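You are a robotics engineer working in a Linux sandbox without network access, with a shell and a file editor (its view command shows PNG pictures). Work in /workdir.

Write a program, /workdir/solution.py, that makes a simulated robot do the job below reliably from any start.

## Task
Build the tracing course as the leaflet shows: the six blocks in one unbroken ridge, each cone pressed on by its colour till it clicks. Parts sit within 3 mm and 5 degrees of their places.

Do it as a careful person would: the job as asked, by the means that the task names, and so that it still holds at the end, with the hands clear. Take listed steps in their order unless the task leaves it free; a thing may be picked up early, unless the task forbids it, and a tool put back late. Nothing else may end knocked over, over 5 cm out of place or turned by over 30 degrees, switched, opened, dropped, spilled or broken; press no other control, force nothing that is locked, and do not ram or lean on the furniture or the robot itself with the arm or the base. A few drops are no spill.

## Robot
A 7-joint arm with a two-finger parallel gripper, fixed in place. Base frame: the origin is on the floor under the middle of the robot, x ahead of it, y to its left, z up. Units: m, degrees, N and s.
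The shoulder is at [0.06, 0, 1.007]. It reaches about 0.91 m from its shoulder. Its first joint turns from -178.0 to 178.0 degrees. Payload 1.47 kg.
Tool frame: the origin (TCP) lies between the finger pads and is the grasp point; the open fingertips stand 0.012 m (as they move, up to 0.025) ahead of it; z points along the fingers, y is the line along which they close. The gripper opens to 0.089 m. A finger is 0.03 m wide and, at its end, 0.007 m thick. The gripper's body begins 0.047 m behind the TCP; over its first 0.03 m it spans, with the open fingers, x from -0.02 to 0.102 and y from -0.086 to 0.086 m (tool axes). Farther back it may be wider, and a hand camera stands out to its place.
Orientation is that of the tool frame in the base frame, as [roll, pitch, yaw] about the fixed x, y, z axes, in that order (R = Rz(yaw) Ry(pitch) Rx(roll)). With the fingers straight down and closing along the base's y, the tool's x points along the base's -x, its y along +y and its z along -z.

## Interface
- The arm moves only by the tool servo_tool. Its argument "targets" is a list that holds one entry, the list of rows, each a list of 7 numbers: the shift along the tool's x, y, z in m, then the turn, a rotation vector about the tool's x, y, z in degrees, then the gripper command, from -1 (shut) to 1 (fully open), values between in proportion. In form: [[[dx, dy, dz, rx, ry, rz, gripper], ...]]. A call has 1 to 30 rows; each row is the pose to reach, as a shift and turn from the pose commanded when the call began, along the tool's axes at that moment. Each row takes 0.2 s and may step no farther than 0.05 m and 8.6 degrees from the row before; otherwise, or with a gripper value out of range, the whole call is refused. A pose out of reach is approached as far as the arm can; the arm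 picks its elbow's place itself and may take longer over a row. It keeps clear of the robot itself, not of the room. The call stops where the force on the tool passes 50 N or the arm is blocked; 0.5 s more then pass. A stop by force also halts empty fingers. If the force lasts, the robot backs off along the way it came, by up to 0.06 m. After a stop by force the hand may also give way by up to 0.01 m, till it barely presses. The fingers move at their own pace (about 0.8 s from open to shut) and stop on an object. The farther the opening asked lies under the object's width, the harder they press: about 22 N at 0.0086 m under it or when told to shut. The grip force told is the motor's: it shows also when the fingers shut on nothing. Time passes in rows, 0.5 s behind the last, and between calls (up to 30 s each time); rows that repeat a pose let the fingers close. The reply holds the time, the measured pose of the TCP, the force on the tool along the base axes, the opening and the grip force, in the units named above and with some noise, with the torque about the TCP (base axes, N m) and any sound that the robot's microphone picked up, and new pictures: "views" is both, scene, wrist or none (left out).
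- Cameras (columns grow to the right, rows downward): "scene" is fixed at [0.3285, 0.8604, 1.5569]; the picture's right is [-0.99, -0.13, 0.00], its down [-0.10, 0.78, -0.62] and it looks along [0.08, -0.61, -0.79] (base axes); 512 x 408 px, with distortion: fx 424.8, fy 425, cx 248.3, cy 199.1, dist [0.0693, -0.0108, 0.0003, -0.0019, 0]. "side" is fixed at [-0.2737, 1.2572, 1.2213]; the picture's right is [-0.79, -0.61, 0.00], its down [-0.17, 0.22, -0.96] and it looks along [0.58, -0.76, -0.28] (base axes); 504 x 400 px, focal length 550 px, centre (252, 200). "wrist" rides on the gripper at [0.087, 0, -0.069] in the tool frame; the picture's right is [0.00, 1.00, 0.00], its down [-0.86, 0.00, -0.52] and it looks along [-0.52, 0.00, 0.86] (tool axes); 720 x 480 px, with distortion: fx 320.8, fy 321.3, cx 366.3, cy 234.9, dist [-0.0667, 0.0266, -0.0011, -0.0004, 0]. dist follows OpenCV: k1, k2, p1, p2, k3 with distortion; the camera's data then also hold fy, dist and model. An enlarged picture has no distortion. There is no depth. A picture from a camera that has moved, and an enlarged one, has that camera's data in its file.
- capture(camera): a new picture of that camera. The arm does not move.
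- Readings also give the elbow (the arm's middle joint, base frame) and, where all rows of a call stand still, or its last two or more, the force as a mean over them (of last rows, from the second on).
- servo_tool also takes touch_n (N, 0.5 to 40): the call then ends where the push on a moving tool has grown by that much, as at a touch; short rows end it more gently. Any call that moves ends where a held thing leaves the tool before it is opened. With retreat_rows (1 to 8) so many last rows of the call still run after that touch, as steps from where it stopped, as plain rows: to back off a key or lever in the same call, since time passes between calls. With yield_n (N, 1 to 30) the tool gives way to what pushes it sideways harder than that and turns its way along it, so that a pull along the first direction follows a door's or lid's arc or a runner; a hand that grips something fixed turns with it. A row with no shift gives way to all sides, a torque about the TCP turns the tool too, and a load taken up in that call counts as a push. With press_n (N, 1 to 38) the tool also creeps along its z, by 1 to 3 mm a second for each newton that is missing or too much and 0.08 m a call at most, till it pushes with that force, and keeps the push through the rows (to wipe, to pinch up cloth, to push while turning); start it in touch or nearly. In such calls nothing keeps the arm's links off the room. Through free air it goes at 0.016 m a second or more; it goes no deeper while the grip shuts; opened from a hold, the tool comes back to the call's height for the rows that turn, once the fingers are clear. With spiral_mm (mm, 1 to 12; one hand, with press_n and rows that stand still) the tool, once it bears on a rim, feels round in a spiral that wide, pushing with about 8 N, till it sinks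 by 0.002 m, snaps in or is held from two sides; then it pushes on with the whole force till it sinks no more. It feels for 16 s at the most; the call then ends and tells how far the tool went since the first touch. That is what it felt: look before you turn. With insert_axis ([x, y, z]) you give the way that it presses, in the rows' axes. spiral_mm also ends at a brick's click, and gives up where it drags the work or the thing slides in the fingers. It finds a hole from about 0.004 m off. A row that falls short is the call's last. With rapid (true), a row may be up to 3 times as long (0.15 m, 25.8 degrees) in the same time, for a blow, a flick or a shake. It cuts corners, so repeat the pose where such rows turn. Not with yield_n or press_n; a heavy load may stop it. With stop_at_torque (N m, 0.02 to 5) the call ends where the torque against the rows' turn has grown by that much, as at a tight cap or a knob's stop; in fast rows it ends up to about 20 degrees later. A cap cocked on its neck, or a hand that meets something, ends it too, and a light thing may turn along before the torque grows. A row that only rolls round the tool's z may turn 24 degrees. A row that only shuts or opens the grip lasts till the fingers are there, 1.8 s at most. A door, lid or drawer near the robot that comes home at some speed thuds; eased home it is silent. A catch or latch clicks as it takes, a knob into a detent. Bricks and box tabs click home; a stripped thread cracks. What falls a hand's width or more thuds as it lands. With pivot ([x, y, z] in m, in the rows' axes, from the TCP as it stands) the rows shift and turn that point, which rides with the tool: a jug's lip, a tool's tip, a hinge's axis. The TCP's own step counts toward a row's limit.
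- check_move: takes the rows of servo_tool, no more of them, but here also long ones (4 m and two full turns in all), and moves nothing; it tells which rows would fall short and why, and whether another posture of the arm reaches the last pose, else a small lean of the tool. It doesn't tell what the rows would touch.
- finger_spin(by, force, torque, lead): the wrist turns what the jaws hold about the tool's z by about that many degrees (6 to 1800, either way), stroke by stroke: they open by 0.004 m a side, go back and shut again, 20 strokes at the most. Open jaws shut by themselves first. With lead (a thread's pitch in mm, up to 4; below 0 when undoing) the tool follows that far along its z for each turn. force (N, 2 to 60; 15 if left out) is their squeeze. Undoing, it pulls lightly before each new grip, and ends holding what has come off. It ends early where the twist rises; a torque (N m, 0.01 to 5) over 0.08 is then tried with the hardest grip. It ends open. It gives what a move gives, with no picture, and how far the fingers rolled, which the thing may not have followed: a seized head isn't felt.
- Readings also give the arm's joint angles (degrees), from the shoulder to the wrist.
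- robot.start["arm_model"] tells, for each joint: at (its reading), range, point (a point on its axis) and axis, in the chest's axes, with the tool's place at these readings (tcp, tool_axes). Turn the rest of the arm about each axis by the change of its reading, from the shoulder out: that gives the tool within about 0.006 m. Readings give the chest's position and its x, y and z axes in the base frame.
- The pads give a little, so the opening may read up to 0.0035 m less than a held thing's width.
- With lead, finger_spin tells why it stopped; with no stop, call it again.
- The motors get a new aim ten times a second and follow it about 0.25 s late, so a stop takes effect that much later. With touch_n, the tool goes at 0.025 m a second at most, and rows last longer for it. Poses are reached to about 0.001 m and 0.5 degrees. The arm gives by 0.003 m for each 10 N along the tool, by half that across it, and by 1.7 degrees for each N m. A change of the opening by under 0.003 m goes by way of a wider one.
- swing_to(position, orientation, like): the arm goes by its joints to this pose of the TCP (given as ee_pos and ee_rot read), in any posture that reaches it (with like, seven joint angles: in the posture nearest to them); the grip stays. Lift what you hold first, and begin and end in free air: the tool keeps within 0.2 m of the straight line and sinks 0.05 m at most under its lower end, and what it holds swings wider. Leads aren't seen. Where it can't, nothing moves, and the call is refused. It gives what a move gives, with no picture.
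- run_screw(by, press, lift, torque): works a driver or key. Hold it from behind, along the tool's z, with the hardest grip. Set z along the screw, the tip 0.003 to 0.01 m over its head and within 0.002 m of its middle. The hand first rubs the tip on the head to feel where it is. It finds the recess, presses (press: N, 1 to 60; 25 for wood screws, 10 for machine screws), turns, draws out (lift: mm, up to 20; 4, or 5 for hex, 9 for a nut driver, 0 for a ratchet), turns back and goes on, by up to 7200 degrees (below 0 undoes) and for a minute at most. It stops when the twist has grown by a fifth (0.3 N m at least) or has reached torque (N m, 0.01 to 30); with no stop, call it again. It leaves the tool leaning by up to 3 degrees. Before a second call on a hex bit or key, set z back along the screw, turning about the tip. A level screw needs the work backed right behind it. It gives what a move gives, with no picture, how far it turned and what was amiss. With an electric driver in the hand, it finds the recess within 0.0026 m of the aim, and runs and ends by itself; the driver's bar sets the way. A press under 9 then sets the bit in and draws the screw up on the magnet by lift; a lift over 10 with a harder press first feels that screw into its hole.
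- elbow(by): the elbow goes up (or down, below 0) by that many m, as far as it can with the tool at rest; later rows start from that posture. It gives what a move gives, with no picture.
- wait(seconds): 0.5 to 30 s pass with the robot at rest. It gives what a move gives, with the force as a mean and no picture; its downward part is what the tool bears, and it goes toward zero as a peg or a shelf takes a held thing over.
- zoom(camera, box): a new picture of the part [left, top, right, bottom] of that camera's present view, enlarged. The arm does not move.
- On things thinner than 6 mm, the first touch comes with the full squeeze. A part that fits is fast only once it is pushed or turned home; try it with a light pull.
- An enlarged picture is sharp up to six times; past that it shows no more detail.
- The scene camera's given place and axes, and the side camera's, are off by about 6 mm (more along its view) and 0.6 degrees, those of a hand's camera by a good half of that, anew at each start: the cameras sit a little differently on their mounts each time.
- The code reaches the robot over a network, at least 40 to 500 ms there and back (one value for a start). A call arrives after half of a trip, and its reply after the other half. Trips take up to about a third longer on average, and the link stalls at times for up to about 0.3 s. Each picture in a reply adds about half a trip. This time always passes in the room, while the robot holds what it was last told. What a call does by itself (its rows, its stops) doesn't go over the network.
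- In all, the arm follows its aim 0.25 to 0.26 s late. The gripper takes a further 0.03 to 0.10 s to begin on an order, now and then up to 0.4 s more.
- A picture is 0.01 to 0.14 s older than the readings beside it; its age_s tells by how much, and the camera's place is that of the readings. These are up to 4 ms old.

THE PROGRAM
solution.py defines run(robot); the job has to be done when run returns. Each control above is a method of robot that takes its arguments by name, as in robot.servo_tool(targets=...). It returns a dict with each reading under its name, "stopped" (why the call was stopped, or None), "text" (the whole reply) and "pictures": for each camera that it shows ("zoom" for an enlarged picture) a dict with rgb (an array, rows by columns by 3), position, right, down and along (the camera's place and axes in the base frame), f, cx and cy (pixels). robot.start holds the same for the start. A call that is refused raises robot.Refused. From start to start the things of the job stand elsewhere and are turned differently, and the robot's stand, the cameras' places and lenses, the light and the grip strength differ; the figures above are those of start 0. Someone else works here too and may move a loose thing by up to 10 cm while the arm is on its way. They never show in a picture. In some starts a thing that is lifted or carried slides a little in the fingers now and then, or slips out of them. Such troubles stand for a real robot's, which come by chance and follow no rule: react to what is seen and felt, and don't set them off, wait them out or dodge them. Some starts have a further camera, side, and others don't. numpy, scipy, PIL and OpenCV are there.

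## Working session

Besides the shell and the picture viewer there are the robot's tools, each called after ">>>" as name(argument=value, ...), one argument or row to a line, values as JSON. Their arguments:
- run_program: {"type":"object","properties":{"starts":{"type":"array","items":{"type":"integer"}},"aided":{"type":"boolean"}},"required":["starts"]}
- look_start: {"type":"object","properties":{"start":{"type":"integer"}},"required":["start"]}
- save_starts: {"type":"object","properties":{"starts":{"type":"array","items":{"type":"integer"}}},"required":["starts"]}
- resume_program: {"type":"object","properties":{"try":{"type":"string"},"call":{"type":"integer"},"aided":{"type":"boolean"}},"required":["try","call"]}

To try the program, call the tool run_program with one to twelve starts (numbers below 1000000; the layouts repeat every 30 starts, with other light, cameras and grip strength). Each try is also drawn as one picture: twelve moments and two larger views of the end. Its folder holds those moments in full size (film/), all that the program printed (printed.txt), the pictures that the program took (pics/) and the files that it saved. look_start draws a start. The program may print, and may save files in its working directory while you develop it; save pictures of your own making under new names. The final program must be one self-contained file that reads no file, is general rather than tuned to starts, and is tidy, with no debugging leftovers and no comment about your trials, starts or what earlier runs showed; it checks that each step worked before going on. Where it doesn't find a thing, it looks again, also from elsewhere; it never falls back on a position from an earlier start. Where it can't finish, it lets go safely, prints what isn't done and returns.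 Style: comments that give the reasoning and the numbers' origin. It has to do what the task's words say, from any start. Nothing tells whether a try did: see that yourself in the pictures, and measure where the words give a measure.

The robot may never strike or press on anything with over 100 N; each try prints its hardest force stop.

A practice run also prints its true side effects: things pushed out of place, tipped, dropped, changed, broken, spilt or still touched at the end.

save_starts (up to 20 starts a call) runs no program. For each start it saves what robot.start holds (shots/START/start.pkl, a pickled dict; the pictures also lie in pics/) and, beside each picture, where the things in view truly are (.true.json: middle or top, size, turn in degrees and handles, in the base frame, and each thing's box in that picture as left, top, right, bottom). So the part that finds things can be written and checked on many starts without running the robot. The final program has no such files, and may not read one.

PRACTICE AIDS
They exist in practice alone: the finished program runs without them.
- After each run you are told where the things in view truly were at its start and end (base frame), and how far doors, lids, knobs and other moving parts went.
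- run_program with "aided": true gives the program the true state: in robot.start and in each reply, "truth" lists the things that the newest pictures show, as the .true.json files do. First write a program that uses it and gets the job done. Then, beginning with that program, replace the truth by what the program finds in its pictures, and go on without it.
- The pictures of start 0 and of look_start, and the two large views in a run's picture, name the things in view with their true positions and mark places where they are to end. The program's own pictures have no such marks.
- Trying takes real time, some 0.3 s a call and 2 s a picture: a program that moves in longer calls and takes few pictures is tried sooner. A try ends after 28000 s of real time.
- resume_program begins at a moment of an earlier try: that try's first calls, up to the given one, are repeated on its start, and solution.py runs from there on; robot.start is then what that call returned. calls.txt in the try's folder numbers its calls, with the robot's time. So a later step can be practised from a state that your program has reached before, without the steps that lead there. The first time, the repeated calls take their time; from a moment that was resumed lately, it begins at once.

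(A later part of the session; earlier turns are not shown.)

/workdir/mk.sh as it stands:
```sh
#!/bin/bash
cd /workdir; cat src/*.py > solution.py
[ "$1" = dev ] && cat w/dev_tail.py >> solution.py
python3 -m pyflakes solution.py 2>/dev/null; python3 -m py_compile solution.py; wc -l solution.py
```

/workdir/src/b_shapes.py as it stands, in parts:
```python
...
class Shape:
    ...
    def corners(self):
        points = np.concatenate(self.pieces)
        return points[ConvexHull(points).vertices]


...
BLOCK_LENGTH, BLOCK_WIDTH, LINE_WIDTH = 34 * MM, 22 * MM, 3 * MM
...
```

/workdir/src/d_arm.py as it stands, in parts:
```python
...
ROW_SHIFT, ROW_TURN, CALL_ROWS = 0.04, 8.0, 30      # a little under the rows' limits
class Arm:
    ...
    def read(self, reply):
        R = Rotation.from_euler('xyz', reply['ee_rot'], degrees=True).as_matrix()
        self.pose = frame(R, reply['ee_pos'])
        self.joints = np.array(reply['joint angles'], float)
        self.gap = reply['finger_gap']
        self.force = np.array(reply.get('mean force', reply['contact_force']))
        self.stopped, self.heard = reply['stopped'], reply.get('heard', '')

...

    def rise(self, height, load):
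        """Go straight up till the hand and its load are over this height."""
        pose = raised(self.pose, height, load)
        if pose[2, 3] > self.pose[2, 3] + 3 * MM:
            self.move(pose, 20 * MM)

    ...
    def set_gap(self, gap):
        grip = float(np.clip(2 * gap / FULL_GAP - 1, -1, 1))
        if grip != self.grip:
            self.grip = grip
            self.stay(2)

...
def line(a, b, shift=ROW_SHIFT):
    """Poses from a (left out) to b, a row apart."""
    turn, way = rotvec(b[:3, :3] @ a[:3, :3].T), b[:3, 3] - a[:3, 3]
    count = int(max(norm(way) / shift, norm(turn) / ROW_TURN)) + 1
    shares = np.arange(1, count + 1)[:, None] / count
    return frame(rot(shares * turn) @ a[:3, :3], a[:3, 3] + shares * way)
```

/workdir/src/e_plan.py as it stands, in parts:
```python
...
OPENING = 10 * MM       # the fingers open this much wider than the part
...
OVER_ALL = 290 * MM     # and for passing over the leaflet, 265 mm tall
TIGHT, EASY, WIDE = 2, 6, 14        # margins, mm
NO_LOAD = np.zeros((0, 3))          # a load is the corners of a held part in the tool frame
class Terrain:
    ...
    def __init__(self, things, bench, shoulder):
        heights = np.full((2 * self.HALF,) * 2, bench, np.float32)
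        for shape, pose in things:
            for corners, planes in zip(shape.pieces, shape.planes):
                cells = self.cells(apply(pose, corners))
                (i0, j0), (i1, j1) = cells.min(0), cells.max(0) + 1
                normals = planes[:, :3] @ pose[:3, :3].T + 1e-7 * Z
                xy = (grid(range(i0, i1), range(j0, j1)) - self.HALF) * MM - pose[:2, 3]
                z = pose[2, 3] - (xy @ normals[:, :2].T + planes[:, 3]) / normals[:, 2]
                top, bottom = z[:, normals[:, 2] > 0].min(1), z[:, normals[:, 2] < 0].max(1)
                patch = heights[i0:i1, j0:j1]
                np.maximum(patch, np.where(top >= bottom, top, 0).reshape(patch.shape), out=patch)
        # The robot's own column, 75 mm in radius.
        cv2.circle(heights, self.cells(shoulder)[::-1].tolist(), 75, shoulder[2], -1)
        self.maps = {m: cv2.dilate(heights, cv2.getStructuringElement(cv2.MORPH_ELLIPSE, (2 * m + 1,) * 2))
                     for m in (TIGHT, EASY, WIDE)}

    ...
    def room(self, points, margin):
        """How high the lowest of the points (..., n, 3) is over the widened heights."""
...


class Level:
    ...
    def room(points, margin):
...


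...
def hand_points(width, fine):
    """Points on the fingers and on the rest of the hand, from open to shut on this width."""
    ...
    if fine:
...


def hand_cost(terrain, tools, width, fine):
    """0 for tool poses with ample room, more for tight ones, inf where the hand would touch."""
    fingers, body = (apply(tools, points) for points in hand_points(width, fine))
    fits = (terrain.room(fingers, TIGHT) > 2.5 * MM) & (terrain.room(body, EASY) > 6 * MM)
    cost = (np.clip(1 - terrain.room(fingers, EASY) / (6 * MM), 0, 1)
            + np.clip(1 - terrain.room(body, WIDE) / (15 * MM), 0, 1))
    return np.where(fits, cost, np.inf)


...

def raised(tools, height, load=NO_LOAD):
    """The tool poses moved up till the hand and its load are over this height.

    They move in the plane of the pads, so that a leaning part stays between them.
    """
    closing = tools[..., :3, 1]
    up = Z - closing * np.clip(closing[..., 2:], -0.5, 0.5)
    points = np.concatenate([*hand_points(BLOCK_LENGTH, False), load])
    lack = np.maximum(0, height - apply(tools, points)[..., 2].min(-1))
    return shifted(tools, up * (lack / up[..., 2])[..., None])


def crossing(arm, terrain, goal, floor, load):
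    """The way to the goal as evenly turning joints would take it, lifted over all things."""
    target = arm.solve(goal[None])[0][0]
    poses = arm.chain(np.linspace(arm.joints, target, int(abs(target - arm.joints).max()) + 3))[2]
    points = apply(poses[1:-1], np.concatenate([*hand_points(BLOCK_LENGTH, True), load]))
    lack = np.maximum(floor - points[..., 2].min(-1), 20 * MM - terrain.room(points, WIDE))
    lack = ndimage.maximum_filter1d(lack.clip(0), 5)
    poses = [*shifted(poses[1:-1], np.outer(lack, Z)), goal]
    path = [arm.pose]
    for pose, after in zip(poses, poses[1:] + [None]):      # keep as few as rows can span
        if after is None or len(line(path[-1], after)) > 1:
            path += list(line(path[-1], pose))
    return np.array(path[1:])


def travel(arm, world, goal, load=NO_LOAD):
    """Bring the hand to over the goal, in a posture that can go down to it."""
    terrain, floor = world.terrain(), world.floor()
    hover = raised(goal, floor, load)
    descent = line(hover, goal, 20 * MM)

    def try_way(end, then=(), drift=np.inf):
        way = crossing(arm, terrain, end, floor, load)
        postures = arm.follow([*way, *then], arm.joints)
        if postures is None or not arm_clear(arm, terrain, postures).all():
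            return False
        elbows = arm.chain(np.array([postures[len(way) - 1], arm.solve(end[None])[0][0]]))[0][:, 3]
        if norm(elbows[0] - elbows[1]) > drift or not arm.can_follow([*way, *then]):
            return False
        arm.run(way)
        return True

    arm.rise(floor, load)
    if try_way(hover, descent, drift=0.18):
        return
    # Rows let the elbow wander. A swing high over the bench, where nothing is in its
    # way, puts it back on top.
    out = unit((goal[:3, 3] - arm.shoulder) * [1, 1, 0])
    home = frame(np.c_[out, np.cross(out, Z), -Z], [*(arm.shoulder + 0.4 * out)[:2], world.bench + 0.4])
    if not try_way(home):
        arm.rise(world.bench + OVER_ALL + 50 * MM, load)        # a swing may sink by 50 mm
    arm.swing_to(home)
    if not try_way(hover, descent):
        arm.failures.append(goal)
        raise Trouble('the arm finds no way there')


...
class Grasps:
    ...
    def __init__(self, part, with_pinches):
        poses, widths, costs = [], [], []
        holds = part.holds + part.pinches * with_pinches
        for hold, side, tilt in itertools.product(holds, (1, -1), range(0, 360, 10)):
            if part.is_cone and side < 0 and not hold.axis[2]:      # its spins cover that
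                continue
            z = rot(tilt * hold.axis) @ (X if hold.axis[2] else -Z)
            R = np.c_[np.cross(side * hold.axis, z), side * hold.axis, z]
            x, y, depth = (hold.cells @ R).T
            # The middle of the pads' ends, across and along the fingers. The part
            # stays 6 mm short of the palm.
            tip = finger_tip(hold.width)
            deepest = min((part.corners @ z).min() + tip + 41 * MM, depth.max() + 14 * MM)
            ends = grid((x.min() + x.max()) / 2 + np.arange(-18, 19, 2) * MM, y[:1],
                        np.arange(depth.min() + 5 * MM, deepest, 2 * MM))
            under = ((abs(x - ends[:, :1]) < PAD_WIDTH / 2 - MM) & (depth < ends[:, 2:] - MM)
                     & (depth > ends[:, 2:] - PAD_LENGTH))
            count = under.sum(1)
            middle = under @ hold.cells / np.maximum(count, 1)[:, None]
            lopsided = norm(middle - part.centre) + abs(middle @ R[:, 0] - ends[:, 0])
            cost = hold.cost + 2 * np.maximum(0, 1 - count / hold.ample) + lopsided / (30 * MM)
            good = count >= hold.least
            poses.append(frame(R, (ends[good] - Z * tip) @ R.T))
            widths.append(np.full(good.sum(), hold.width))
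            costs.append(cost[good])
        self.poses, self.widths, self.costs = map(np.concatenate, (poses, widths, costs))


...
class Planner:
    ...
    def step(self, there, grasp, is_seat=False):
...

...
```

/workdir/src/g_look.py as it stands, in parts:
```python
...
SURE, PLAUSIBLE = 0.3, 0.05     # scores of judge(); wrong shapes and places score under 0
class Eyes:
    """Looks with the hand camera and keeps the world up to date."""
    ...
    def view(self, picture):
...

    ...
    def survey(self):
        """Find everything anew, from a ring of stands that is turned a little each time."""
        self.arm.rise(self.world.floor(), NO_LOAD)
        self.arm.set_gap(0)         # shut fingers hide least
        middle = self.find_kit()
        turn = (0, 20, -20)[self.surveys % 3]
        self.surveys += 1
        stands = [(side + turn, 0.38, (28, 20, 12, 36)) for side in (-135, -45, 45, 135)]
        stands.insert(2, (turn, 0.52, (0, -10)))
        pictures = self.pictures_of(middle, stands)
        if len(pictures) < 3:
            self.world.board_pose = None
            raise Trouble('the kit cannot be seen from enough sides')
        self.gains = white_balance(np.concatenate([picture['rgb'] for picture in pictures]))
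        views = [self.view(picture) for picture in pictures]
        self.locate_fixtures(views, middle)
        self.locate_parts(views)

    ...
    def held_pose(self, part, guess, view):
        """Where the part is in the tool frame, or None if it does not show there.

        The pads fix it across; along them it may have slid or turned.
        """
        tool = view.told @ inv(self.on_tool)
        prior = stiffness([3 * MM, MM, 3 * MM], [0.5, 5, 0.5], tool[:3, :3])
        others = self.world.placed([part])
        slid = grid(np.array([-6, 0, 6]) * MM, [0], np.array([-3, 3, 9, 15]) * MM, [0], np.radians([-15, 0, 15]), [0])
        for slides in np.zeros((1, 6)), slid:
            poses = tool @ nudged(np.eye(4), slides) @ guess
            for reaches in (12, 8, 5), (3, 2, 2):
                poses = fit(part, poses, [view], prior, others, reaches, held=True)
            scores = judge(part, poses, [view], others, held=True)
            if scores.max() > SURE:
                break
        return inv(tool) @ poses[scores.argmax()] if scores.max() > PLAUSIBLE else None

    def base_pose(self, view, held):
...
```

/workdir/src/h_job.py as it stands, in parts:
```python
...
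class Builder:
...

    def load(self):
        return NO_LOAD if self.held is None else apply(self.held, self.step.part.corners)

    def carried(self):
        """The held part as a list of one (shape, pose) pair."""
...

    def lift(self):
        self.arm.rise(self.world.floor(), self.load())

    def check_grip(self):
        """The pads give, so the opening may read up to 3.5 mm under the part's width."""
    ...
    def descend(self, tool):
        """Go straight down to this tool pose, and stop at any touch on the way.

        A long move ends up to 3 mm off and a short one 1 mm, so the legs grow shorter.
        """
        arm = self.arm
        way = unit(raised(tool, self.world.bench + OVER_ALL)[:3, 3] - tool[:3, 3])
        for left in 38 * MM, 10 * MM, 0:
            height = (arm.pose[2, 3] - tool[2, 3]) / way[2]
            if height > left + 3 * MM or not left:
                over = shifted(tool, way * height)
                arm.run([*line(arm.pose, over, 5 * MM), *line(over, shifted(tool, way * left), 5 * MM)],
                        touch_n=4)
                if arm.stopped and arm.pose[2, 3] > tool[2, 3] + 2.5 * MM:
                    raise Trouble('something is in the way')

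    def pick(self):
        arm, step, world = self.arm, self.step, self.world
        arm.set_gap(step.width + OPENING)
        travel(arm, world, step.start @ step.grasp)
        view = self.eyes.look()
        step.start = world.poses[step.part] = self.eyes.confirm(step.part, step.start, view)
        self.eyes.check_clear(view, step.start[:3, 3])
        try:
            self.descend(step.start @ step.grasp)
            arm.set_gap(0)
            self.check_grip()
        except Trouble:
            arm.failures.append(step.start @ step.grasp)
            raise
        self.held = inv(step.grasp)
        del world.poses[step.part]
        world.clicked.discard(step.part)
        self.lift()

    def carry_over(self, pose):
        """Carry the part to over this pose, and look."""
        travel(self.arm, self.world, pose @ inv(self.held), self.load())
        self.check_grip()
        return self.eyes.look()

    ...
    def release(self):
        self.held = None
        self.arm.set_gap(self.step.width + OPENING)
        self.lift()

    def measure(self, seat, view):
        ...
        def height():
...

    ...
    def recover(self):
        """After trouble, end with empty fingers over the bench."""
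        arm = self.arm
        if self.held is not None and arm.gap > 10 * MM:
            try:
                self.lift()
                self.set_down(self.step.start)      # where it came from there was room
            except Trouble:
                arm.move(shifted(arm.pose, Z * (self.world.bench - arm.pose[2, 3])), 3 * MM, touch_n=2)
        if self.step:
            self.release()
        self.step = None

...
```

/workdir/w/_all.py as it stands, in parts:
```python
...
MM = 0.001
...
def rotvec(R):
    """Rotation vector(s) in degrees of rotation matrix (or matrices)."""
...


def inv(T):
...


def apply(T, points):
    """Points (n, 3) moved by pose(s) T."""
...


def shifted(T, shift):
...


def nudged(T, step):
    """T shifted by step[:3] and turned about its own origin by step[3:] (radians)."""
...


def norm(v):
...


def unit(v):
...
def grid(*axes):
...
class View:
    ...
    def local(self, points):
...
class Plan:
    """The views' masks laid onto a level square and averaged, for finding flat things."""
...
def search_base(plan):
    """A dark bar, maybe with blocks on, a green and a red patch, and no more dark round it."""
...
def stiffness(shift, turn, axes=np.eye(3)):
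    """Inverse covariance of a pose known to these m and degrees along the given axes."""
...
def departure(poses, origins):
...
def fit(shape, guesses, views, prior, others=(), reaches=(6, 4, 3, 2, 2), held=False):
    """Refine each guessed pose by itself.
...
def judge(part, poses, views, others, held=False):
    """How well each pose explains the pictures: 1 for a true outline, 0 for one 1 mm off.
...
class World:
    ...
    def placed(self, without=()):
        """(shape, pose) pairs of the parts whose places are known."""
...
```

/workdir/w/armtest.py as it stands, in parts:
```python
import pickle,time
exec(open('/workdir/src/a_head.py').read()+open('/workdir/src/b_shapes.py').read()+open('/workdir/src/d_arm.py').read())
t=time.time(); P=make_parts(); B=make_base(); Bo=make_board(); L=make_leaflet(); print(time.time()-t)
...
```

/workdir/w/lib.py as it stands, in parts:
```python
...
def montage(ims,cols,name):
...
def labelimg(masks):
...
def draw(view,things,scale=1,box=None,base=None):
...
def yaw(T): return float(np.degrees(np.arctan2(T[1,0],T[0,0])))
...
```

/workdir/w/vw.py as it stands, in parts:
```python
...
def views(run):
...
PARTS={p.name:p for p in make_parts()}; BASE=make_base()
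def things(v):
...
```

```bash
cd /workdir && python3 - <<'E'
def sub(p,*pairs):
    s=open(p).read()
    for a,b in pairs:
        assert s.count(a)==1,(p,a,s.count(a))
        s=s.replace(a,b)
    open(p,'w').write(s)
sub('src/g_look.py',("""        The pads fix it across; along them it may have slid or turned.
        \"\"\"
        tool = view.told @ inv(self.on_tool)
        prior = stiffness([3 * MM, MM, 3 * MM], [0.5, 5, 0.5], tool[:3, :3])
        others = self.world.placed([part])
        slid = grid(np.array([-6, 0, 6]) * MM, [0], np.array([-3, 3, 9, 15]) * MM, [0], np.radians([-15, 0, 15]), [0])
        for slides in np.zeros((1, 6)), slid:
            poses = tool @ nudged(np.eye(4), slides) @ guess
            for reaches in (12, 8, 5), (3, 2, 2):
                poses = fit(part, poses, [view], prior, others, reaches, held=True)
            scores = judge(part, poses, [view], others, held=True)
            if scores.max() > SURE:
                break
        return inv(tool) @ poses[scores.argmax()] if scores.max() > PLAUSIBLE else None
""","""        The pads fix it across; along them it may have slid or turned. One picture
        tells little of depth, so a slide counts only if it fits clearly better.
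        \"\"\"
        tool = view.told @ inv(self.on_tool)
        firm = stiffness([0.7 * MM, MM, 0.7 * MM], 0.3, tool[:3, :3])
        loose = stiffness([2 * MM, MM, 2 * MM], [0.5, 5, 0.5], tool[:3, :3])
        slides = grid(np.array([-5, 0, 5]) * MM, [0], np.array([0, 5, 10, 15]) * MM,
                      [0], np.radians([-15, 0, 15]), [0])
        slid = tool @ nudged(np.eye(4), slides) @ guess
        for reaches in (12, 8, 5), (3, 2, 2):
            slid = fit(part, slid, [view], loose, (), reaches, held=True)
        poses = np.concatenate([fit(part, tool @ guess, [view], firm, (), (8, 5, 3, 2, 2), held=True), slid])
        scores = judge(part, poses, [view], (), held=True)
        scores[1:] -= 0.12
        return inv(tool) @ poses[scores.argmax()] if scores.max() > SURE else None
"""))
sub('src/e_plan.py',
("TIGHT, EASY, WIDE = 2, 6, 14        # margins, mm","TIGHT, NEAR, EASY, WIDE = 2, 4, 6, 14       # margins, mm"),
("for m in (TIGHT, EASY, WIDE)}","for m in (TIGHT, NEAR, EASY, WIDE)}"),
("terrain.room(fingers, EASY) / (6 * MM)","terrain.room(fingers, NEAR) / (6 * MM)"),
('''def raised(tools, height, load=NO_LOAD):
    """The tool poses moved up till the hand and its load are over this height.

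    They move in the plane of the pads, so that a leaning part stays between them.
    """
    closing = tools[..., :3, 1]
    up = Z - closing * np.clip(closing[..., 2:], -0.5, 0.5)
    points = np.concatenate([*hand_points(BLOCK_LENGTH, False), load])
    lack = np.maximum(0, height - apply(tools, points)[..., 2].min(-1))
    return shifted(tools, up * (lack / up[..., 2])[..., None])
''','''def lack(tools, floor, load, terrain):
    """How much higher hand and load must be to clear the floor, and any terrain by 20 mm."""
    points = apply(tools, np.concatenate([*hand_points(BLOCK_LENGTH, True), load]))
    under = floor - points[..., 2].min(-1)
    return np.maximum(under, 20 * MM - terrain.room(points, WIDE)) if terrain else under


def way_up(tool):
    """Up in the plane of the pads, so that a leaning part stays between them; 1 in z."""
    closing = tool[:3, 1]
    up = Z - closing * np.clip(closing[2], -0.5, 0.5)
    return up / up[2]


def raised(tool, floor, load=NO_LOAD, terrain=None):
    """The tool pose moved up till it lacks no height."""
    for _ in range(2):
        tool = shifted(tool, way_up(tool) * max(0, lack(tool, floor, load, terrain)))
    return tool
'''),
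('''    points = apply(poses[1:-1], np.concatenate([*hand_points(BLOCK_LENGTH, True), load]))
    lack = np.maximum(floor - points[..., 2].min(-1), 20 * MM - terrain.room(points, WIDE))
    lack = ndimage.maximum_filter1d(lack.clip(0), 5)
    poses = [*shifted(poses[1:-1], np.outer(lack, Z)), goal]
    path = [arm.pose]
    for pose, after in zip(poses, poses[1:] + [None]):      # keep as few as rows can span
        if after is None or len(line(path[-1], after)) > 1:
            path += list(line(path[-1], pose))
''','''    poses[0], poses[-1] = arm.pose, goal
    rise = lack(poses, floor, load, terrain).clip(-np.inf if len(load) else 0)
    rise[[0, -1]] = 0
    # Climb at 45 degrees, to be up 15 mm ahead of need: rows cut corners. A turn
    # counts by the fingers' own way, 30 mm from their middle.
    steps = departure(poses[1:], poses[:-1])
    gone = np.cumsum([0, *(norm(steps[:, :2]) + 30 * MM * norm(steps[:, 3:]))])
    heights = (poses[:, 2, 3] + rise - (abs(gone - gone[:, None]) - 15 * MM).clip(0)).max(1)
    if not len(load):
        heights = poses[:, 2, 3] + ndimage.maximum_filter1d(rise, 5)
    poses[1:-1, 2, 3] = heights[1:-1]
    path, shift = [arm.pose], ROW_SHIFT / 2 if len(load) else ROW_SHIFT
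    for pose, after in zip(poses[1:], [*poses[2:], None]):      # keep as few as rows can span
        if after is None or len(line(path[-1], after, shift)) > 1:
            path += list(line(path[-1], pose, shift))
'''),
('''    """Bring the hand to over the goal, in a posture that can go down to it."""
    terrain, floor = world.terrain(), world.floor()
    hover = raised(goal, floor, load)
''','''    """Bring the hand to over the goal, in a posture that can go down to it.

    A load goes no higher than the things under it need: a part that falls far can
    bounce off the bench.
    """
    terrain, floor = world.terrain(), world.bench if len(load) else world.floor()
    start, hover = (raised(tool, floor, load, terrain if len(load) else None) for tool in (arm.pose, goal))
'''),
("    arm.rise(floor, load)\n    if try_way(hover","    arm.rise(start)\n    if try_way(hover"),
("arm.rise(world.bench + OVER_ALL + 50 * MM, load)        # a swing","arm.rise(raised(arm.pose, world.bench + OVER_ALL + 50 * MM, load))      # a swing"),
("cost = hold.cost + 2 * np.maximum(0, 1 - count / hold.ample) + lopsided / (30 * MM)",
 "cost = (hold.cost + 2 * np.maximum(0, 1 - count / hold.ample)\n                    + 0.5 * (1 - count / len(hold.cells)) + lopsided / (30 * MM))"),
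)
sub('src/d_arm.py',('''    def rise(self, height, load):
        """Go straight up till the hand and its load are over this height."""
        pose = raised(self.pose, height, load)
''','''    def rise(self, pose):
        """Go up to this pose, unless it is as good as reached."""
'''))
sub('src/g_look.py',("self.arm.rise(self.world.floor(), NO_LOAD)","self.arm.rise(raised(self.arm.pose, self.world.floor()))"))
sub('src/h_job.py',
('''    def lift(self):
        self.arm.rise(self.world.floor(), self.load())

''',''),
('''        way = unit(raised(tool, self.world.bench + OVER_ALL)[:3, 3] - tool[:3, 3])
''','''        way = way_up(tool)
'''),
("height = (arm.pose[2, 3] - tool[2, 3]) / way[2]","height = arm.pose[2, 3] - tool[2, 3]"),
('''        self.held = inv(step.grasp)
''','''        # The pads centre the part across; along them, the arm's own miss stays.
        miss = (inv(arm.pose) @ step.start @ step.grasp)[:3, 3]
        self.held = shifted(inv(step.grasp), miss * [1, 0, 1])
'''),
('''        world.clicked.discard(step.part)
        self.lift()
''','''        world.clicked.discard(step.part)
'''),
('''        self.arm.set_gap(self.step.width + OPENING)
        self.lift()
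''','''        self.arm.set_gap(self.step.width + OPENING)
        self.arm.rise(raised(self.arm.pose, self.world.floor()))
'''),
('''                self.lift()
                self.set_down''','''                self.set_down'''),
('''        travel(self.arm, self.world, pose @ inv(self.held), self.load())
''','''        travel(self.arm, self.world, pose @ inv(self.held), apply(self.held, self.step.part.corners))
'''),
('''    def load(self):
        return NO_LOAD if self.held is None else apply(self.held, self.step.part.corners)

''',''),
)
E
cat > w/ed.py <<'E'
def sub(p,*pairs):
    p='/workdir/src/'+p; s=open(p).read()
    for a,b in pairs:
        assert s.count(a)==1,(p,a,s.count(a))
        s=s.replace(a,b)
    open(p,'w').write(s)
E
cd w; cat > t16.py <<'E'
from vw import *
V=views(sys.argv[1]); last=None
class E: pass
for i,v in enumerate(V):
    if not v.d['held']: last=None; continue
    n,g=v.d['held']; c=PARTS[n]
    if last is None: last=g
    e=E(); e.on_tool=v.d['on_tool']; t0=time.time(); h=Eyes.held_pose(e,c,last,v)
    if h is None: print(i,n,None); continue
    t=v.d['truth'][{'green cone':'start cone','red cone':'finish cone'}.get(n,n)]
    cen=apply(v.tool@h,(c.corners.max(0)+c.corners.min(0))[None]/2)[0]; g=last
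    print(i,n,f"{judge(c,(v.tool@h)[None],[v],[],True)[0]:.2f} d {((h-g)[:3,3]*1e3).round(1)} {rotvec(h[:3,:3]@g[:3,:3].T).round(1)} err {((cen-t['centre'])*1e3).round(1)} {time.time()-t0:.1f}s"); last=h
E
export OMP_NUM_THREADS=1 OPENBLAS_NUM_THREADS=1; python3 t16.py 015_start12; (timeout 500 python3 t14.py 0 12 11 > o1.txt 2>&1 &  timeout 500 python3 t14.py 25 16 > o2.txt 2>&1; wait); cut -c1-300 o1.txt o2.txt
```

```text
9 ramp block 1.56 d [-2.1  1.1  1.5] [-0.1 -0.2 -0. ] err [0.1 1.8 1.5] 0.2s
10 ramp block 1.50 d [ 1.  -0.  -0.8] [0.1 0.2 0. ] err [0.3 0.5 1.9] 0.2s
13 arch block 1.49 d [-0.6  1.  -0.3] [ 0.2 -0.3 -0. ] err [-0.6 -0.   1.7] 0.2s
14 arch block 1.54 d [ 0.2 -0.  -0.2] [0.1 0.  0. ] err [-0.3  0.2  1.8] 0.2s
17 step block 1.01 d [-0.3  0.7 -1. ] [ 0.4 -0.3 -0.3] err [0.3 0.6 2. ] 0.2s
18 step block 0.96 d [-0.3  0.5  0.4] [-0.4  0.2  0.2] err [0.3 0.2 1.3] 0.2s
21 hollow block 1.32 d [-0.4  0.9  3. ] [0.3 3.7 0.2] err [-0.5  1.1  1.1] 0.3s
22 hollow block 1.27 d [ 0.4 -0.  -0.1] [ 0.   0.2 -0.2] err [0.4 0.  1.4] 0.3s
25 peak block 1.23 d [0.6 0.9 1.3] [ 0.3  0.1 -0.1] err [1.4 0.7 1.9] 0.2s
26 peak block 0.95 d [14.4  1.8  1. ] [-1.9 16.6 -1.3] err [ 2.4  6.  -0.8] 0.2s
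29 wave block 1.37 d [-1.6  1.1 -0.2] [0.  0.2 0. ] err [-0.3  0.4  1.9] 0.2s
30 wave block 1.44 d [ 0.5 -0.  -0.7] [ 0.1 -0.1  0. ] err [-0.   0.2  2.1] 0.2s
33 green cone 0.78 d [ 0.3  1.2 -1.3] [-0.1  0.3 -0.1] err [ 1.2 -0.2  2.1] 0.1s
34 green cone 0.77 d [-0.   0.1 -0.1] [-0.2 -0.1 -0.1] err [ 0.7 -0.2  1.7] 0.1s
41 green cone 0.78 d [ 0.1  0.4 -1.2] [-0.4  0.4 -0.2] err [0.4 0.8 2. ] 0.1s
42 green cone 0.66 d [-0.3  0.1  0.2] [-0.1 -0.  -0.1] err [0.9 0.2 1.1] 0.1s
43 green cone 0.64 d [-0.6  0.1  0.4] [-0.1 -0.2 -0. ] err [ 1.1 -0.2  1.1] 0.1s
44 green cone 0.69 d [-4.6 -0.2 -1.4] [  0.6 -10.1   0.1] err [ 0.6 -0.6 -0.4] 0.1s
45 green cone 0.48 d [ 0.1  0.  -0.3] [-0.1  0.  -0.1] err [ 0.1 -0.3 -0.2] 0.1s
52 green cone 0.76 d [-1.  -0.  -0.8] [-0.2 -0.1 -0.1] err [0.6 1.7 1.9] 0.1s
53 green cone 0.67 d [-1.4  0.2  1. ] [-0.  -0.2 -0.1] err [ 1.1  1.  -0. ] 0.1s
60 green cone 0.77 d [-1.5  0.2 -0.6] [ 0.1 -0.2 -0. ] err [0.7 1.4 0.4] 0.1s
61 green cone 0.66 d [-0.6 -0.1  0.3] [ 0.1 -0.3 -0. ] err [ 1.   0.9 -0.4] 0.2s
0 OK [5] step~(-9,30) step(60,-30) [5] swings 1 rows 1116 calls 135 vec 8.3 t 38
12 OK [5] step(20,20) green(20,20) [5] swings 0 rows 1026 calls 122 vec 8.0 t 31
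11 OK [5] hollow~(0,0,X) hollow~(-30,60,X) green(10,13) [5] swings 0 rows 1363 calls 153 vec 8.2 t 46
25 OK [5] wave~(0,0,X) wave~(60,-30,X) green~(60,30,X) green~(0,0) green(70,-20) [5] swings 0 rows 1446 calls 176 vec 8.4 t 65
   follow fails 11 16 reached False [ 88. -62. -42. 177. -75.  59. -92.] [ 97. -66. -54. 177. -85.  66. -87.] [0.2643 0.1928 0.8507] goal [0.2643 0.1928 0.7758] [[  41.  -13.   -0.  170. -112.   14.  -45.]]
   follow fails 22 27 reached False [ 88. -62. -42. 177. -75.  58. -92.] [ 97. -65. -54. 177. -85.  65. -87.] [0.2643 0.1928 0.8507] goal [0.2643 0.1928 0.7758] [[  41.  -13.   -0.  170. -112.   14.  -45.]]
   follow fails 7 12 reached False [  34.  -46.   21.  176.    6.   32. -148.] [  28.  -43.   31.  177.   17.   27. -154.] [0.2666 0.1934 0.85  ] goal [0.2666 0.1934 0.7744] [[ 19. -12.  15. 172. -75.   3. -86.]]
16 OK [5] ramp~(-30,60) <<the arm finds no way there>> [5] ramp~(-20,70) step~(0,0) step~(50,-40) hollow~(0,0,X) hollow~(-30,60,X) green(20,20) [5] swings 2 rows 1613 calls 197 vec 8.5 t 73
```

```bash
cd /workdir/w && cat > t17.py <<'E'
from vw import *
V=views('015_start12'); ims=[]
class E: pass
for i,j in (26,26),(44,41):
    v=V[i]; n,g=V[j].d['held']; c=PARTS[n]
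    e=E(); e.on_tool=v.d['on_tool']; h=Eyes.held_pose(e,c,g,v)
    P2=fit(c,v.tool@g,[v],stiffness([.7*MM,MM,.7*MM],[.3,.3,.3],v.tool[:3,:3]),[],(8,5,3,2,2),held=True)
    for P in P2[0],v.tool@h: ims.append(draw(v,[(c,P)],3,(290,230,440,480),base=np.clip(v.rgb/255,0,1)**0.7*255))
montage(ims,4,'m.png')
E
python3 t17.py
```

```text
(no output)
```

View /workdir/w/m.png

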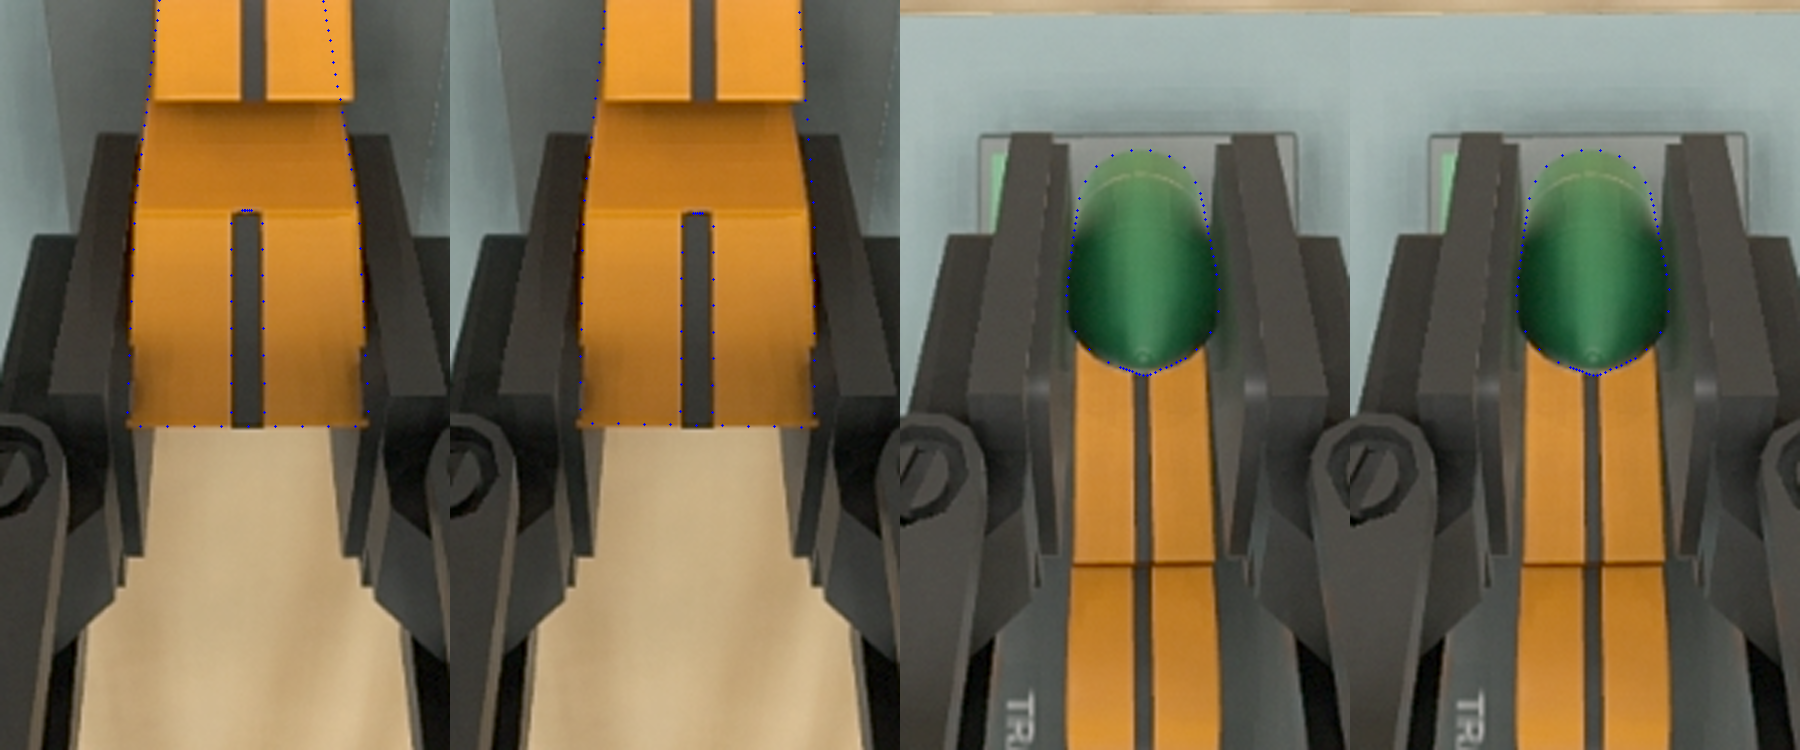

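```bash
cd /workdir/w && python3 - <<'E'
from ed import sub
sub('g_look.py',("""        slid = tool @ nudged(np.eye(4), slides) @ guess
        for reaches in (12, 8, 5), (3, 2, 2):
            slid = fit(part, slid, [view], loose, (), reaches, held=True)
        poses = np.concatenate([fit(part, tool @ guess, [view], firm, (), (8, 5, 3, 2, 2), held=True), slid])
        scores = judge(part, poses, [view], (), held=True)
""","""        def distance(shape, pose):
            return norm(view.local(apply(pose, shape.centre[None]))[0])

        nearer = [other for other in self.world.placed([part])
                  if distance(*other) < distance(part, tool @ guess) + 10 * MM]
        slid = tool @ nudged(np.eye(4), slides) @ guess
        for reaches in (12, 8, 5), (3, 2, 2):
            slid = fit(part, slid, [view], loose, nearer, reaches, held=True)
        unmoved = fit(part, tool @ guess, [view], firm, nearer, (8, 5, 3, 2, 2), held=True)
        poses = np.concatenate([unmoved, slid])
        scores = judge(part, poses, [view], nearer, held=True)
"""),("np.radians([-15, 0, 15]), [0])\n","np.radians([-15, 0, 15]), [0])\n\n"))
E
sed -i 's/e=E(); e.on_tool=v.d\[.on_tool.\];/e=E(); e.on_tool=v.d["on_tool"]; e.world=E(); e.world.placed=lambda w: things(v)[:-2];/' t16.py; python3 t16.py 015_start12 | grep "peak\|hollow"; cd ..; ./mk.sh dev
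```

```text
21 hollow block 1.32 d [-0.4  0.9  3. ] [0.3 3.7 0.2] err [-0.5  1.1  1.1] 0.3s
22 hollow block 1.27 d [ 0.4 -0.  -0.1] [ 0.   0.2 -0.2] err [0.4 0.  1.4] 0.5s
25 peak block 1.23 d [0.6 0.9 1.3] [ 0.3  0.1 -0.1] err [1.4 0.7 1.9] 0.3s
26 peak block 0.73 d [-0. -0.  0.] [0. 0. 0.] err [ 1.5 -0.1  1.4] 0.2s
1960 solution.py
```

>>> run_program(
  starts=[12,0,2,7],
  aided=true,
)

```text
start 12: the program ran to its end; ended at 393 s after 215 calls; force stops 0; side effects: none; picture: runs/016_start12/film.png
truly, at the start (base frame, m): course base middle [0.4, 0.5, 0.763], turned -90.0 degrees; ramp block middle [0.27, 0.387, 0.769], turned 30.0 degrees; arch block middle [0.505, 0.542, 0.775], turned -82.0 degrees; step block middle [0.357, 0.685, 0.765], turned 86.0 degrees; hollow block middle [0.488, 0.31, 0.765], turned 87.0 degrees; peak block middle [0.312, 0.613, 0.781], turned -123.0 degrees; wave block middle [0.51, 0.428, 0.769], turned -18.0 degrees; start cone middle [0.462, 0.65, 0.774], turned 105.0 degrees; finish cone middle [0.231, 0.446, 0.762], turned -179.0 degrees; course kit board middle [0.4, 0.5, 0.746], turned -90.0 degrees
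truly, at the end (base frame, m): course base middle [0.4, 0.5, 0.763], turned -90.0 degrees; ramp block middle [0.401, 0.588, 0.781], turned -90.0 degrees; arch block middle [0.4, 0.553, 0.787], turned -90.0 degrees; step block middle [0.4, 0.518, 0.789], turned -90.0 degrees; hollow block middle [0.4, 0.483, 0.789], turned -90.0 degrees; peak block middle [0.4, 0.448, 0.793], turned -90.0 degrees; wave block middle [0.4, 0.412, 0.781], turned -90.0 degrees; start cone middle [0.4, 0.623, 0.786], turned 121.0 degrees; finish cone middle [0.4, 0.377, 0.786], turned -87.0 degrees; course kit board middle [0.4, 0.5, 0.746], turned -90.0 degrees; course leaflet middle [0.71, 0.596, 0.873], turned -81.0 degrees
The course is built.
t 392.5 cpu 69 steps 8

start 0: the program ran to its end; ended at 646 s after 288 calls; force stops 0; side effects: none; picture: runs/016_start0/film.png
truly, at the start (base frame, m): course base middle [0.436, 0.131, 0.751], turned 6.0 degrees; ramp block middle [0.248, 0.218, 0.769], turned -143.0 degrees; arch block middle [0.505, 0.392, 0.775], turned -82.0 degrees; step block middle [0.326, 0.582, 0.754], turned 93.0 degrees; hollow block middle [0.483, 0.206, 0.777], turned 18.0 degrees; peak block middle [0.251, 0.378, 0.781], turned 66.0 degrees; wave block middle [0.521, 0.274, 0.769], turned 17.0 degrees; start cone middle [0.542, 0.545, 0.762], turned -115.0 degrees; finish cone middle [0.412, 0.278, 0.774], turned -16.0 degrees; course kit board middle [0.4, 0.35, 0.746], turned -90.0 degrees
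truly, at the end (base frame, m): course base middle [0.435, 0.13, 0.751], turned 5.0 degrees; ramp block middle [0.348, 0.122, 0.769], turned 5.0 degrees; arch block middle [0.383, 0.125, 0.775], turned 5.0 degrees; step block middle [0.417, 0.129, 0.777], turned 6.0 degrees; hollow block middle [0.452, 0.132, 0.777], turned 5.0 degrees; peak block middle [0.487, 0.135, 0.781], turned 6.0 degrees; wave block middle [0.522, 0.138, 0.769], turned 5.0 degrees; start cone middle [0.312, 0.119, 0.774], turned -13.0 degrees; finish cone middle [0.557, 0.142, 0.774], turned 99.0 degrees; course kit board middle [0.4, 0.35, 0.746], turned -90.0 degrees; course leaflet middle [0.719, 0.387, 0.873], turned -99.0 degrees
Looking again: the base is not found.
Looking again: something has been moved.
Looking again: the base is not found.
Not done: ramp block, arch block, step block, hollow block, peak block, wave block, green cone, red cone
t 645.4 cpu 154 steps 10

start 2: the program ran to its end; ended at 691 s after 318 calls; force stops 0; side effects: none; picture: runs/016_start2/film.png
truly, at the start (base frame, m): course base middle [0.477, 0.529, 0.762], turned 95.0 degrees; ramp block middle [0.424, 0.205, 0.757], turned 176.0 degrees; arch block middle [0.56, 0.457, 0.775], turned -80.0 degrees; step block middle [0.357, 0.545, 0.777], turned -82.0 degrees; hollow block middle [0.518, 0.207, 0.765], turned 161.0 degrees; peak block middle [0.386, 0.488, 0.781], turned -17.0 degrees; wave block middle [0.606, 0.292, 0.769], turned 112.0 degrees; start cone middle [0.579, 0.537, 0.774], turned 136.0 degrees; finish cone middle [0.31, 0.364, 0.774], turned 40.0 degrees
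truly, at the end (base frame, m): course base middle [0.478, 0.53, 0.762], turned 94.0 degrees; ramp block middle [0.485, 0.444, 0.781], turned 94.0 degrees; arch block middle [0.482, 0.478, 0.786], turned 95.0 degrees; step block middle [0.48, 0.513, 0.788], turned 94.0 degrees; hollow block middle [0.477, 0.548, 0.787], turned 94.0 degrees; peak block middle [0.475, 0.583, 0.791], turned 94.0 degrees; wave block middle [0.472, 0.618, 0.778], turned 95.0 degrees; start cone middle [0.487, 0.408, 0.786], turned -102.0 degrees; finish cone middle [0.469, 0.653, 0.783], turned -49.0 degrees; course kit board middle [0.456, 0.412, 0.746], turned -88.0 degrees
Looking again: stopped in row 14: the held thing left the tool; the commanded pose is now the measured one.
Looking again: the base is not where it was.
The course is built.
t 690.5 cpu 129 steps 13

start 7: the program ran to its end; ended at 397 s after 217 calls; force stops 0; side effects: none; picture: runs/016_start7/film.png
truly, at the start (base frame, m): course base middle [0.474, 0.256, 0.761], turned -85.0 degrees; ramp block middle [0.342, 0.281, 0.769], turned -44.0 degrees; arch block middle [0.598, 0.45, 0.775], turned -81.0 degrees; step block middle [0.415, 0.565, 0.777], turned 15.0 degrees; hollow block middle [0.566, 0.29, 0.777], turned -34.0 degrees; peak block middle [0.311, 0.497, 0.773], turned 161.0 degrees; wave block middle [0.6, 0.366, 0.769], turned -93.0 degrees; start cone middle [0.521, 0.52, 0.774], turned 61.0 degrees; finish cone middle [0.357, 0.357, 0.774], turned 94.0 degrees; course kit board middle [0.494, 0.405, 0.746], turned -89.0 degrees
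truly, at the end (base frame, m): course base middle [0.474, 0.255, 0.761], turned -84.0 degrees; ramp block middle [0.466, 0.343, 0.781], turned -84.0 degrees; arch block middle [0.469, 0.308, 0.786], turned -84.0 degrees; step block middle [0.473, 0.273, 0.787], turned -84.0 degrees; hollow block middle [0.476, 0.238, 0.787], turned -85.0 degrees; peak block middle [0.48, 0.203, 0.79], turned -85.0 degrees; wave block middle [0.483, 0.168, 0.778], turned -84.0 degrees; start cone middle [0.462, 0.378, 0.786], turned 137.0 degrees; finish cone middle [0.486, 0.133, 0.782], turned 98.0 degrees; course kit board middle [0.494, 0.405, 0.746], turned -89.0 degrees; course leaflet middle [0.811, 0.403, 0.873], turned -85.0 degrees
The course is built.
t 397.2 cpu 83 steps 8
```

```bash
cd /workdir; cat > w/lg.sh <<'E'
#!/bin/bash
# lg.sh run [from to] : compact log
f=/workdir/runs/$1/log.txt
if [ -z "$2" ]; then grep "STEP\|TROUBLE\|insert\|snap\|pop\|thud\|find [0-9]* {'\|MISSING\|check_move" $f | sed -e 's/ q \[[^]]*\]//' -e 's/; the commanded pose[a-z ]*one//' -e 's/; the commanded pose.*is  */ /' -e 's/F \[[^]]*\] gap [0-9.]*//' -e 's/  */ /g' | cut -c1-200
else awk -v a=$2 -v b=$3 '$1>=a && $1<=b' $f | sed -e 's/ q \[[^]]*\]//' -e 's/the force on the tool changed by as much as was ask[ed]*/touch/' -e 's/; the commanded pose.*is  */ /' -e 's/  */ /g' -e 's/array//g' | cut -c1-180; fi
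E
chmod +x w/lg.sh; w/lg.sh 016_start0; echo; w/lg.sh 016_start2
```

```text
 28.8 find 5 {'ramp': (1.59, 0.45), 'arch': (1.58, 0.54), 'step': (0.86, 0.55), 'holl': (1.39, 0.74), 'peak': (1.45, 0.66), 'wave': (1.53, 0.42), 'gree': (0.86, 1.59), 'red ': (0.89, 1.46)} cpu 22
 28.8 STEP ramp block seat 0 0 22
 90.8 insert True rel [-1.6 1. -1.8] [ 0. 1.1 -0.1]
 93.9 STEP arch block seat 0 0 22
 126.2 insert True rel [-0.4 0.5 -0. ] [ 0.1 -0.1 0.2]
 129.3 STEP step block park -9 30 22
 163.6 STEP step block seat 60 -30 22
 206.4 insert True rel [-1.1 0.9 -0.2] [-0.6 0.8 0.4]
 209.5 STEP hollow block seat 0 0 22
 247.6 insert True rel [0.1 1. 0.3] [-0.3 0.8 1.2]
 250.7 STEP peak block seat 0 0 22
 303.7 insert True rel [-1.3 -0.2 -0.9] [ 0.6 -0.9 0. ]
 307.2 STEP wave block seat 0 0 22
 340.0 insert True rel [0.1 1. 0.4] [-0.1 0.3 0. ]
 343.1 STEP green cone seat 10 10 19
 382.4 #174 servo 3 {'press_n': 4, 'spiral_mm': 3} [304.2 122.5 786.6] stopped in row 3: it sank and bears again, or is held from two sides; snap
 382.4 insert True rel [ 0.2 -0.3 -1.3] [ 0.4 -0.3 0.2]
 385.8 STEP red cone seat 0 0 19
 429.0 #195 servo 3 {'press_n': 4, 'spiral_mm': 3} [560.1 142.4 785.3] stopped in row 3: it sank and bears again, or is held from two sides; snap
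 429.0 insert True rel [ 1. -1.2 -1. ] [ 0. -0.4 0. ]
 463.9 TROUBLE the base is not found
 495.8 find 5 {'ramp': (0.49, 0.73), 'arch': (0.42, 0.01), 'step': (-0.44, -0.64), 'holl': (-0.19, 0.17), 'peak': (0.31, 0.77), 'wave': (0.72, 0.63), 'gree': (0.43, 1.09), 'red ': (0.54, 1.33)} cpu 21
 583.3 find 14 {'arch': (0.63, 0.73), 'step': (-0.27, 0.12), 'holl': (0.04, -0.02)} cpu 40
 583.3 survey step block False MISSING
 583.3 survey hollow block False MISSING
 583.3 STEP ramp block seat 0 -10 22
 619.5 TROUBLE something has been moved
 645.4 TROUBLE the base is not found

 30.1 find 5 {'ramp': (1.61, 0.5), 'arch': (1.54, 0.51), 'step': (1.0, 0.87), 'holl': (1.35, 0.85), 'peak': (1.6, 0.82), 'wave': (1.37, 0.41), 'gree': (0.7, 1.35), 'red ': (0.74, 1.2)} cpu 20
 30.1 STEP ramp block seat 0 -1 22
 87.7 insert True rel [0.3 0.9 0.7] [ 0.1 -0.6 0.1]
 90.9 STEP arch block seat 0 -2 22
 114.4 TROUBLE stopped in row 14: the held thing left the tool
 143.6 find 5 {'arch': (0.76, 0.49), 'step': (1.08, 0.53), 'holl': (1.5, 0.91), 'peak': (1.62, 0.66), 'wave': (1.51, 1.25), 'gree': (0.33, 0.85), 'red ': (0.79, 1.79)} cpu 15
 143.6 STEP green cone park 20 20 19
 199.7 STEP arch block park 10 10 34
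 238.6 STEP arch block park -30 60 34
 274.8 STEP arch block seat 0 -1 22
 311.8 insert True rel [0.9 1. 1.6] [-0.6 -0.1 -0.2]
 314.8 STEP step block seat 0 -1 22
 341.9 TROUBLE the base is not where it was
 388.3 find 5 {'step': (1.07, 0.91), 'holl': (1.47, 1.02), 'peak': (1.54, 1.18), 'wave': (1.33, 1.01), 'gree': (0.71, 1.3), 'red ': (0.82, 1.82)} cpu 12
 388.3 STEP step block seat 0 -1 22
 442.2 insert True rel [0. 0.8 0.3] [-0.2 0.2 -0.1]
 445.2 STEP hollow block seat 0 -2 22
 489.7 insert True rel [ 2.2 -0.4 0.5] [-0.4 -0.3 -0.1]
 492.7 STEP peak block seat 10 9 22
 530.1 insert True rel [ 0.2 1.2 -0.4] [ 0.4 -0.8 0. ]
 533.1 STEP wave block seat 20 19 22
 572.5 insert True rel [0.3 1.2 0.7] [ 0. -0.1 0.6]
 575.7 STEP green cone seat 0 1 19
 614.8 #278 servo 3 {'press_n': 4, 'spiral_mm': 3} [488.1 402.6 797.1] stopped in row 3: it sank and bears again, or is held from two sides; snap
 614.8 insert True rel [ 2.4 -0.5 -0.3] [-0.2 -0.3 -0.4]
 618.0 STEP red cone seat 20 19 19
 660.5 #298 servo 3 {'press_n': 4, 'spiral_mm': 3} [469.4 650.2 797.2] stopped in row 3: it sank and bears again, or is held from two sides; snap
 660.5 insert True rel [ 0.1 -1.7 -0.3] [0.1 0.2 0.2]
```

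```bash
cd /workdir && w/lg.sh 016_start0 430 464 | grep -v servo; w/lg.sh 016_start2 330 342; cd w; cat > t18.py <<'E'
from vw import *
V=views(sys.argv[1]); ids=list(map(int,sys.argv[2:])); vs=[V[i] for i in ids]
board,base,leaf=vs[0].d['fixtures']
pl=Plan(vs,board[:3,3]+8*MM*Z,.45,4*MM); b,sc=search_base(pl); print(b[:3,3],yaw(b),sc,'was',base[:3,3],yaw(base))
print('judge was',judge(BASE,base[None],vs,things(vs[0])[:-1]))
ims=[draw(v,[(BASE,base)]) for v in vs]+[cv2.resize(labelimg(pl.maps),None,fx=2,fy=2)]
montage(ims,3,'m.png')
E
grep "^ 463.9 .*view" ../runs/016_start0/log.txt | awk '{print $3}' | xargs python3 t18.py 016_start0
```

```text
 432.3 view 38
 432.3 judge base 1 0.81
 432.3 base [-0.2 -1. 0.2] [-0.1 -0.2 -0.1]
 432.3 judge red cone 1 0.76
 432.3 confirm red cone moved [-0. -0.2 -0. ] [-0. -0. 1.] err [ 0.7 -1.3 1.9] tilt 0/0
 442.6 #202 swing 0 [ 298.5 320.8 1141. ] F [ 0.1 -0.4 -0.1] gap 0.0 
 463.9 view 39
 463.9 view 40
 463.9 view 41
 463.9 view 42
 463.9 view 43
 463.9 TROUBLE the base is not found
 331.2 #147 servo 5 {'touch_n': 4} [358.3 538.4 793.1] F [0. 0.1 0. ] gap 0.0319 L 10 0 miss [ 0.1 0.2 -0.1] 0.3 
 333.2 #148 servo 2 [358.3 538.5 793.3] F [0.2 0.1 0.1] gap 0.0219 L 0 0 miss [0. 0.1 0.2] 0.0 
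 335.0 #149 servo 3 [357.5 537.6 813.4] F [ 0.2 0.5 -0.7] gap 0.0219 L 20 0 miss [-0.8 -0.9 -0.3] 0.0 
 340.7 #151 servo 22 [473.1 520.7 865.6] F [-0.8 0.5 -0.2] gap 0.0219 L 128 169 miss [0.3 1. 0.3] 0.3 
 341.9 #152 servo 2 [478. 516.9 865.4] F [ 0. 0.2 -0.4] gap 0.0219 L 6 7 miss [-0.5 -0.3 0.1] 0.3 
 341.9 view 26
 341.9 judge step block 37 1.08
 341.9 held (([-2. , -0.6, 0.5]), ([ 0.1, 0.5, -0. ]), 'err [-0.8 -1.5 0. ] tilt 1/1')
 341.9 judge base 1 0.30
 341.9 judge base 1 0.29
 341.9 TROUBLE the base is not where it was
[0.4342 0.1355 0.7614] 6.000000000000001 0.6282339692115784 was [0.4354 0.1307 0.7532] 5.315763859253024
judge was [0.3365]
```

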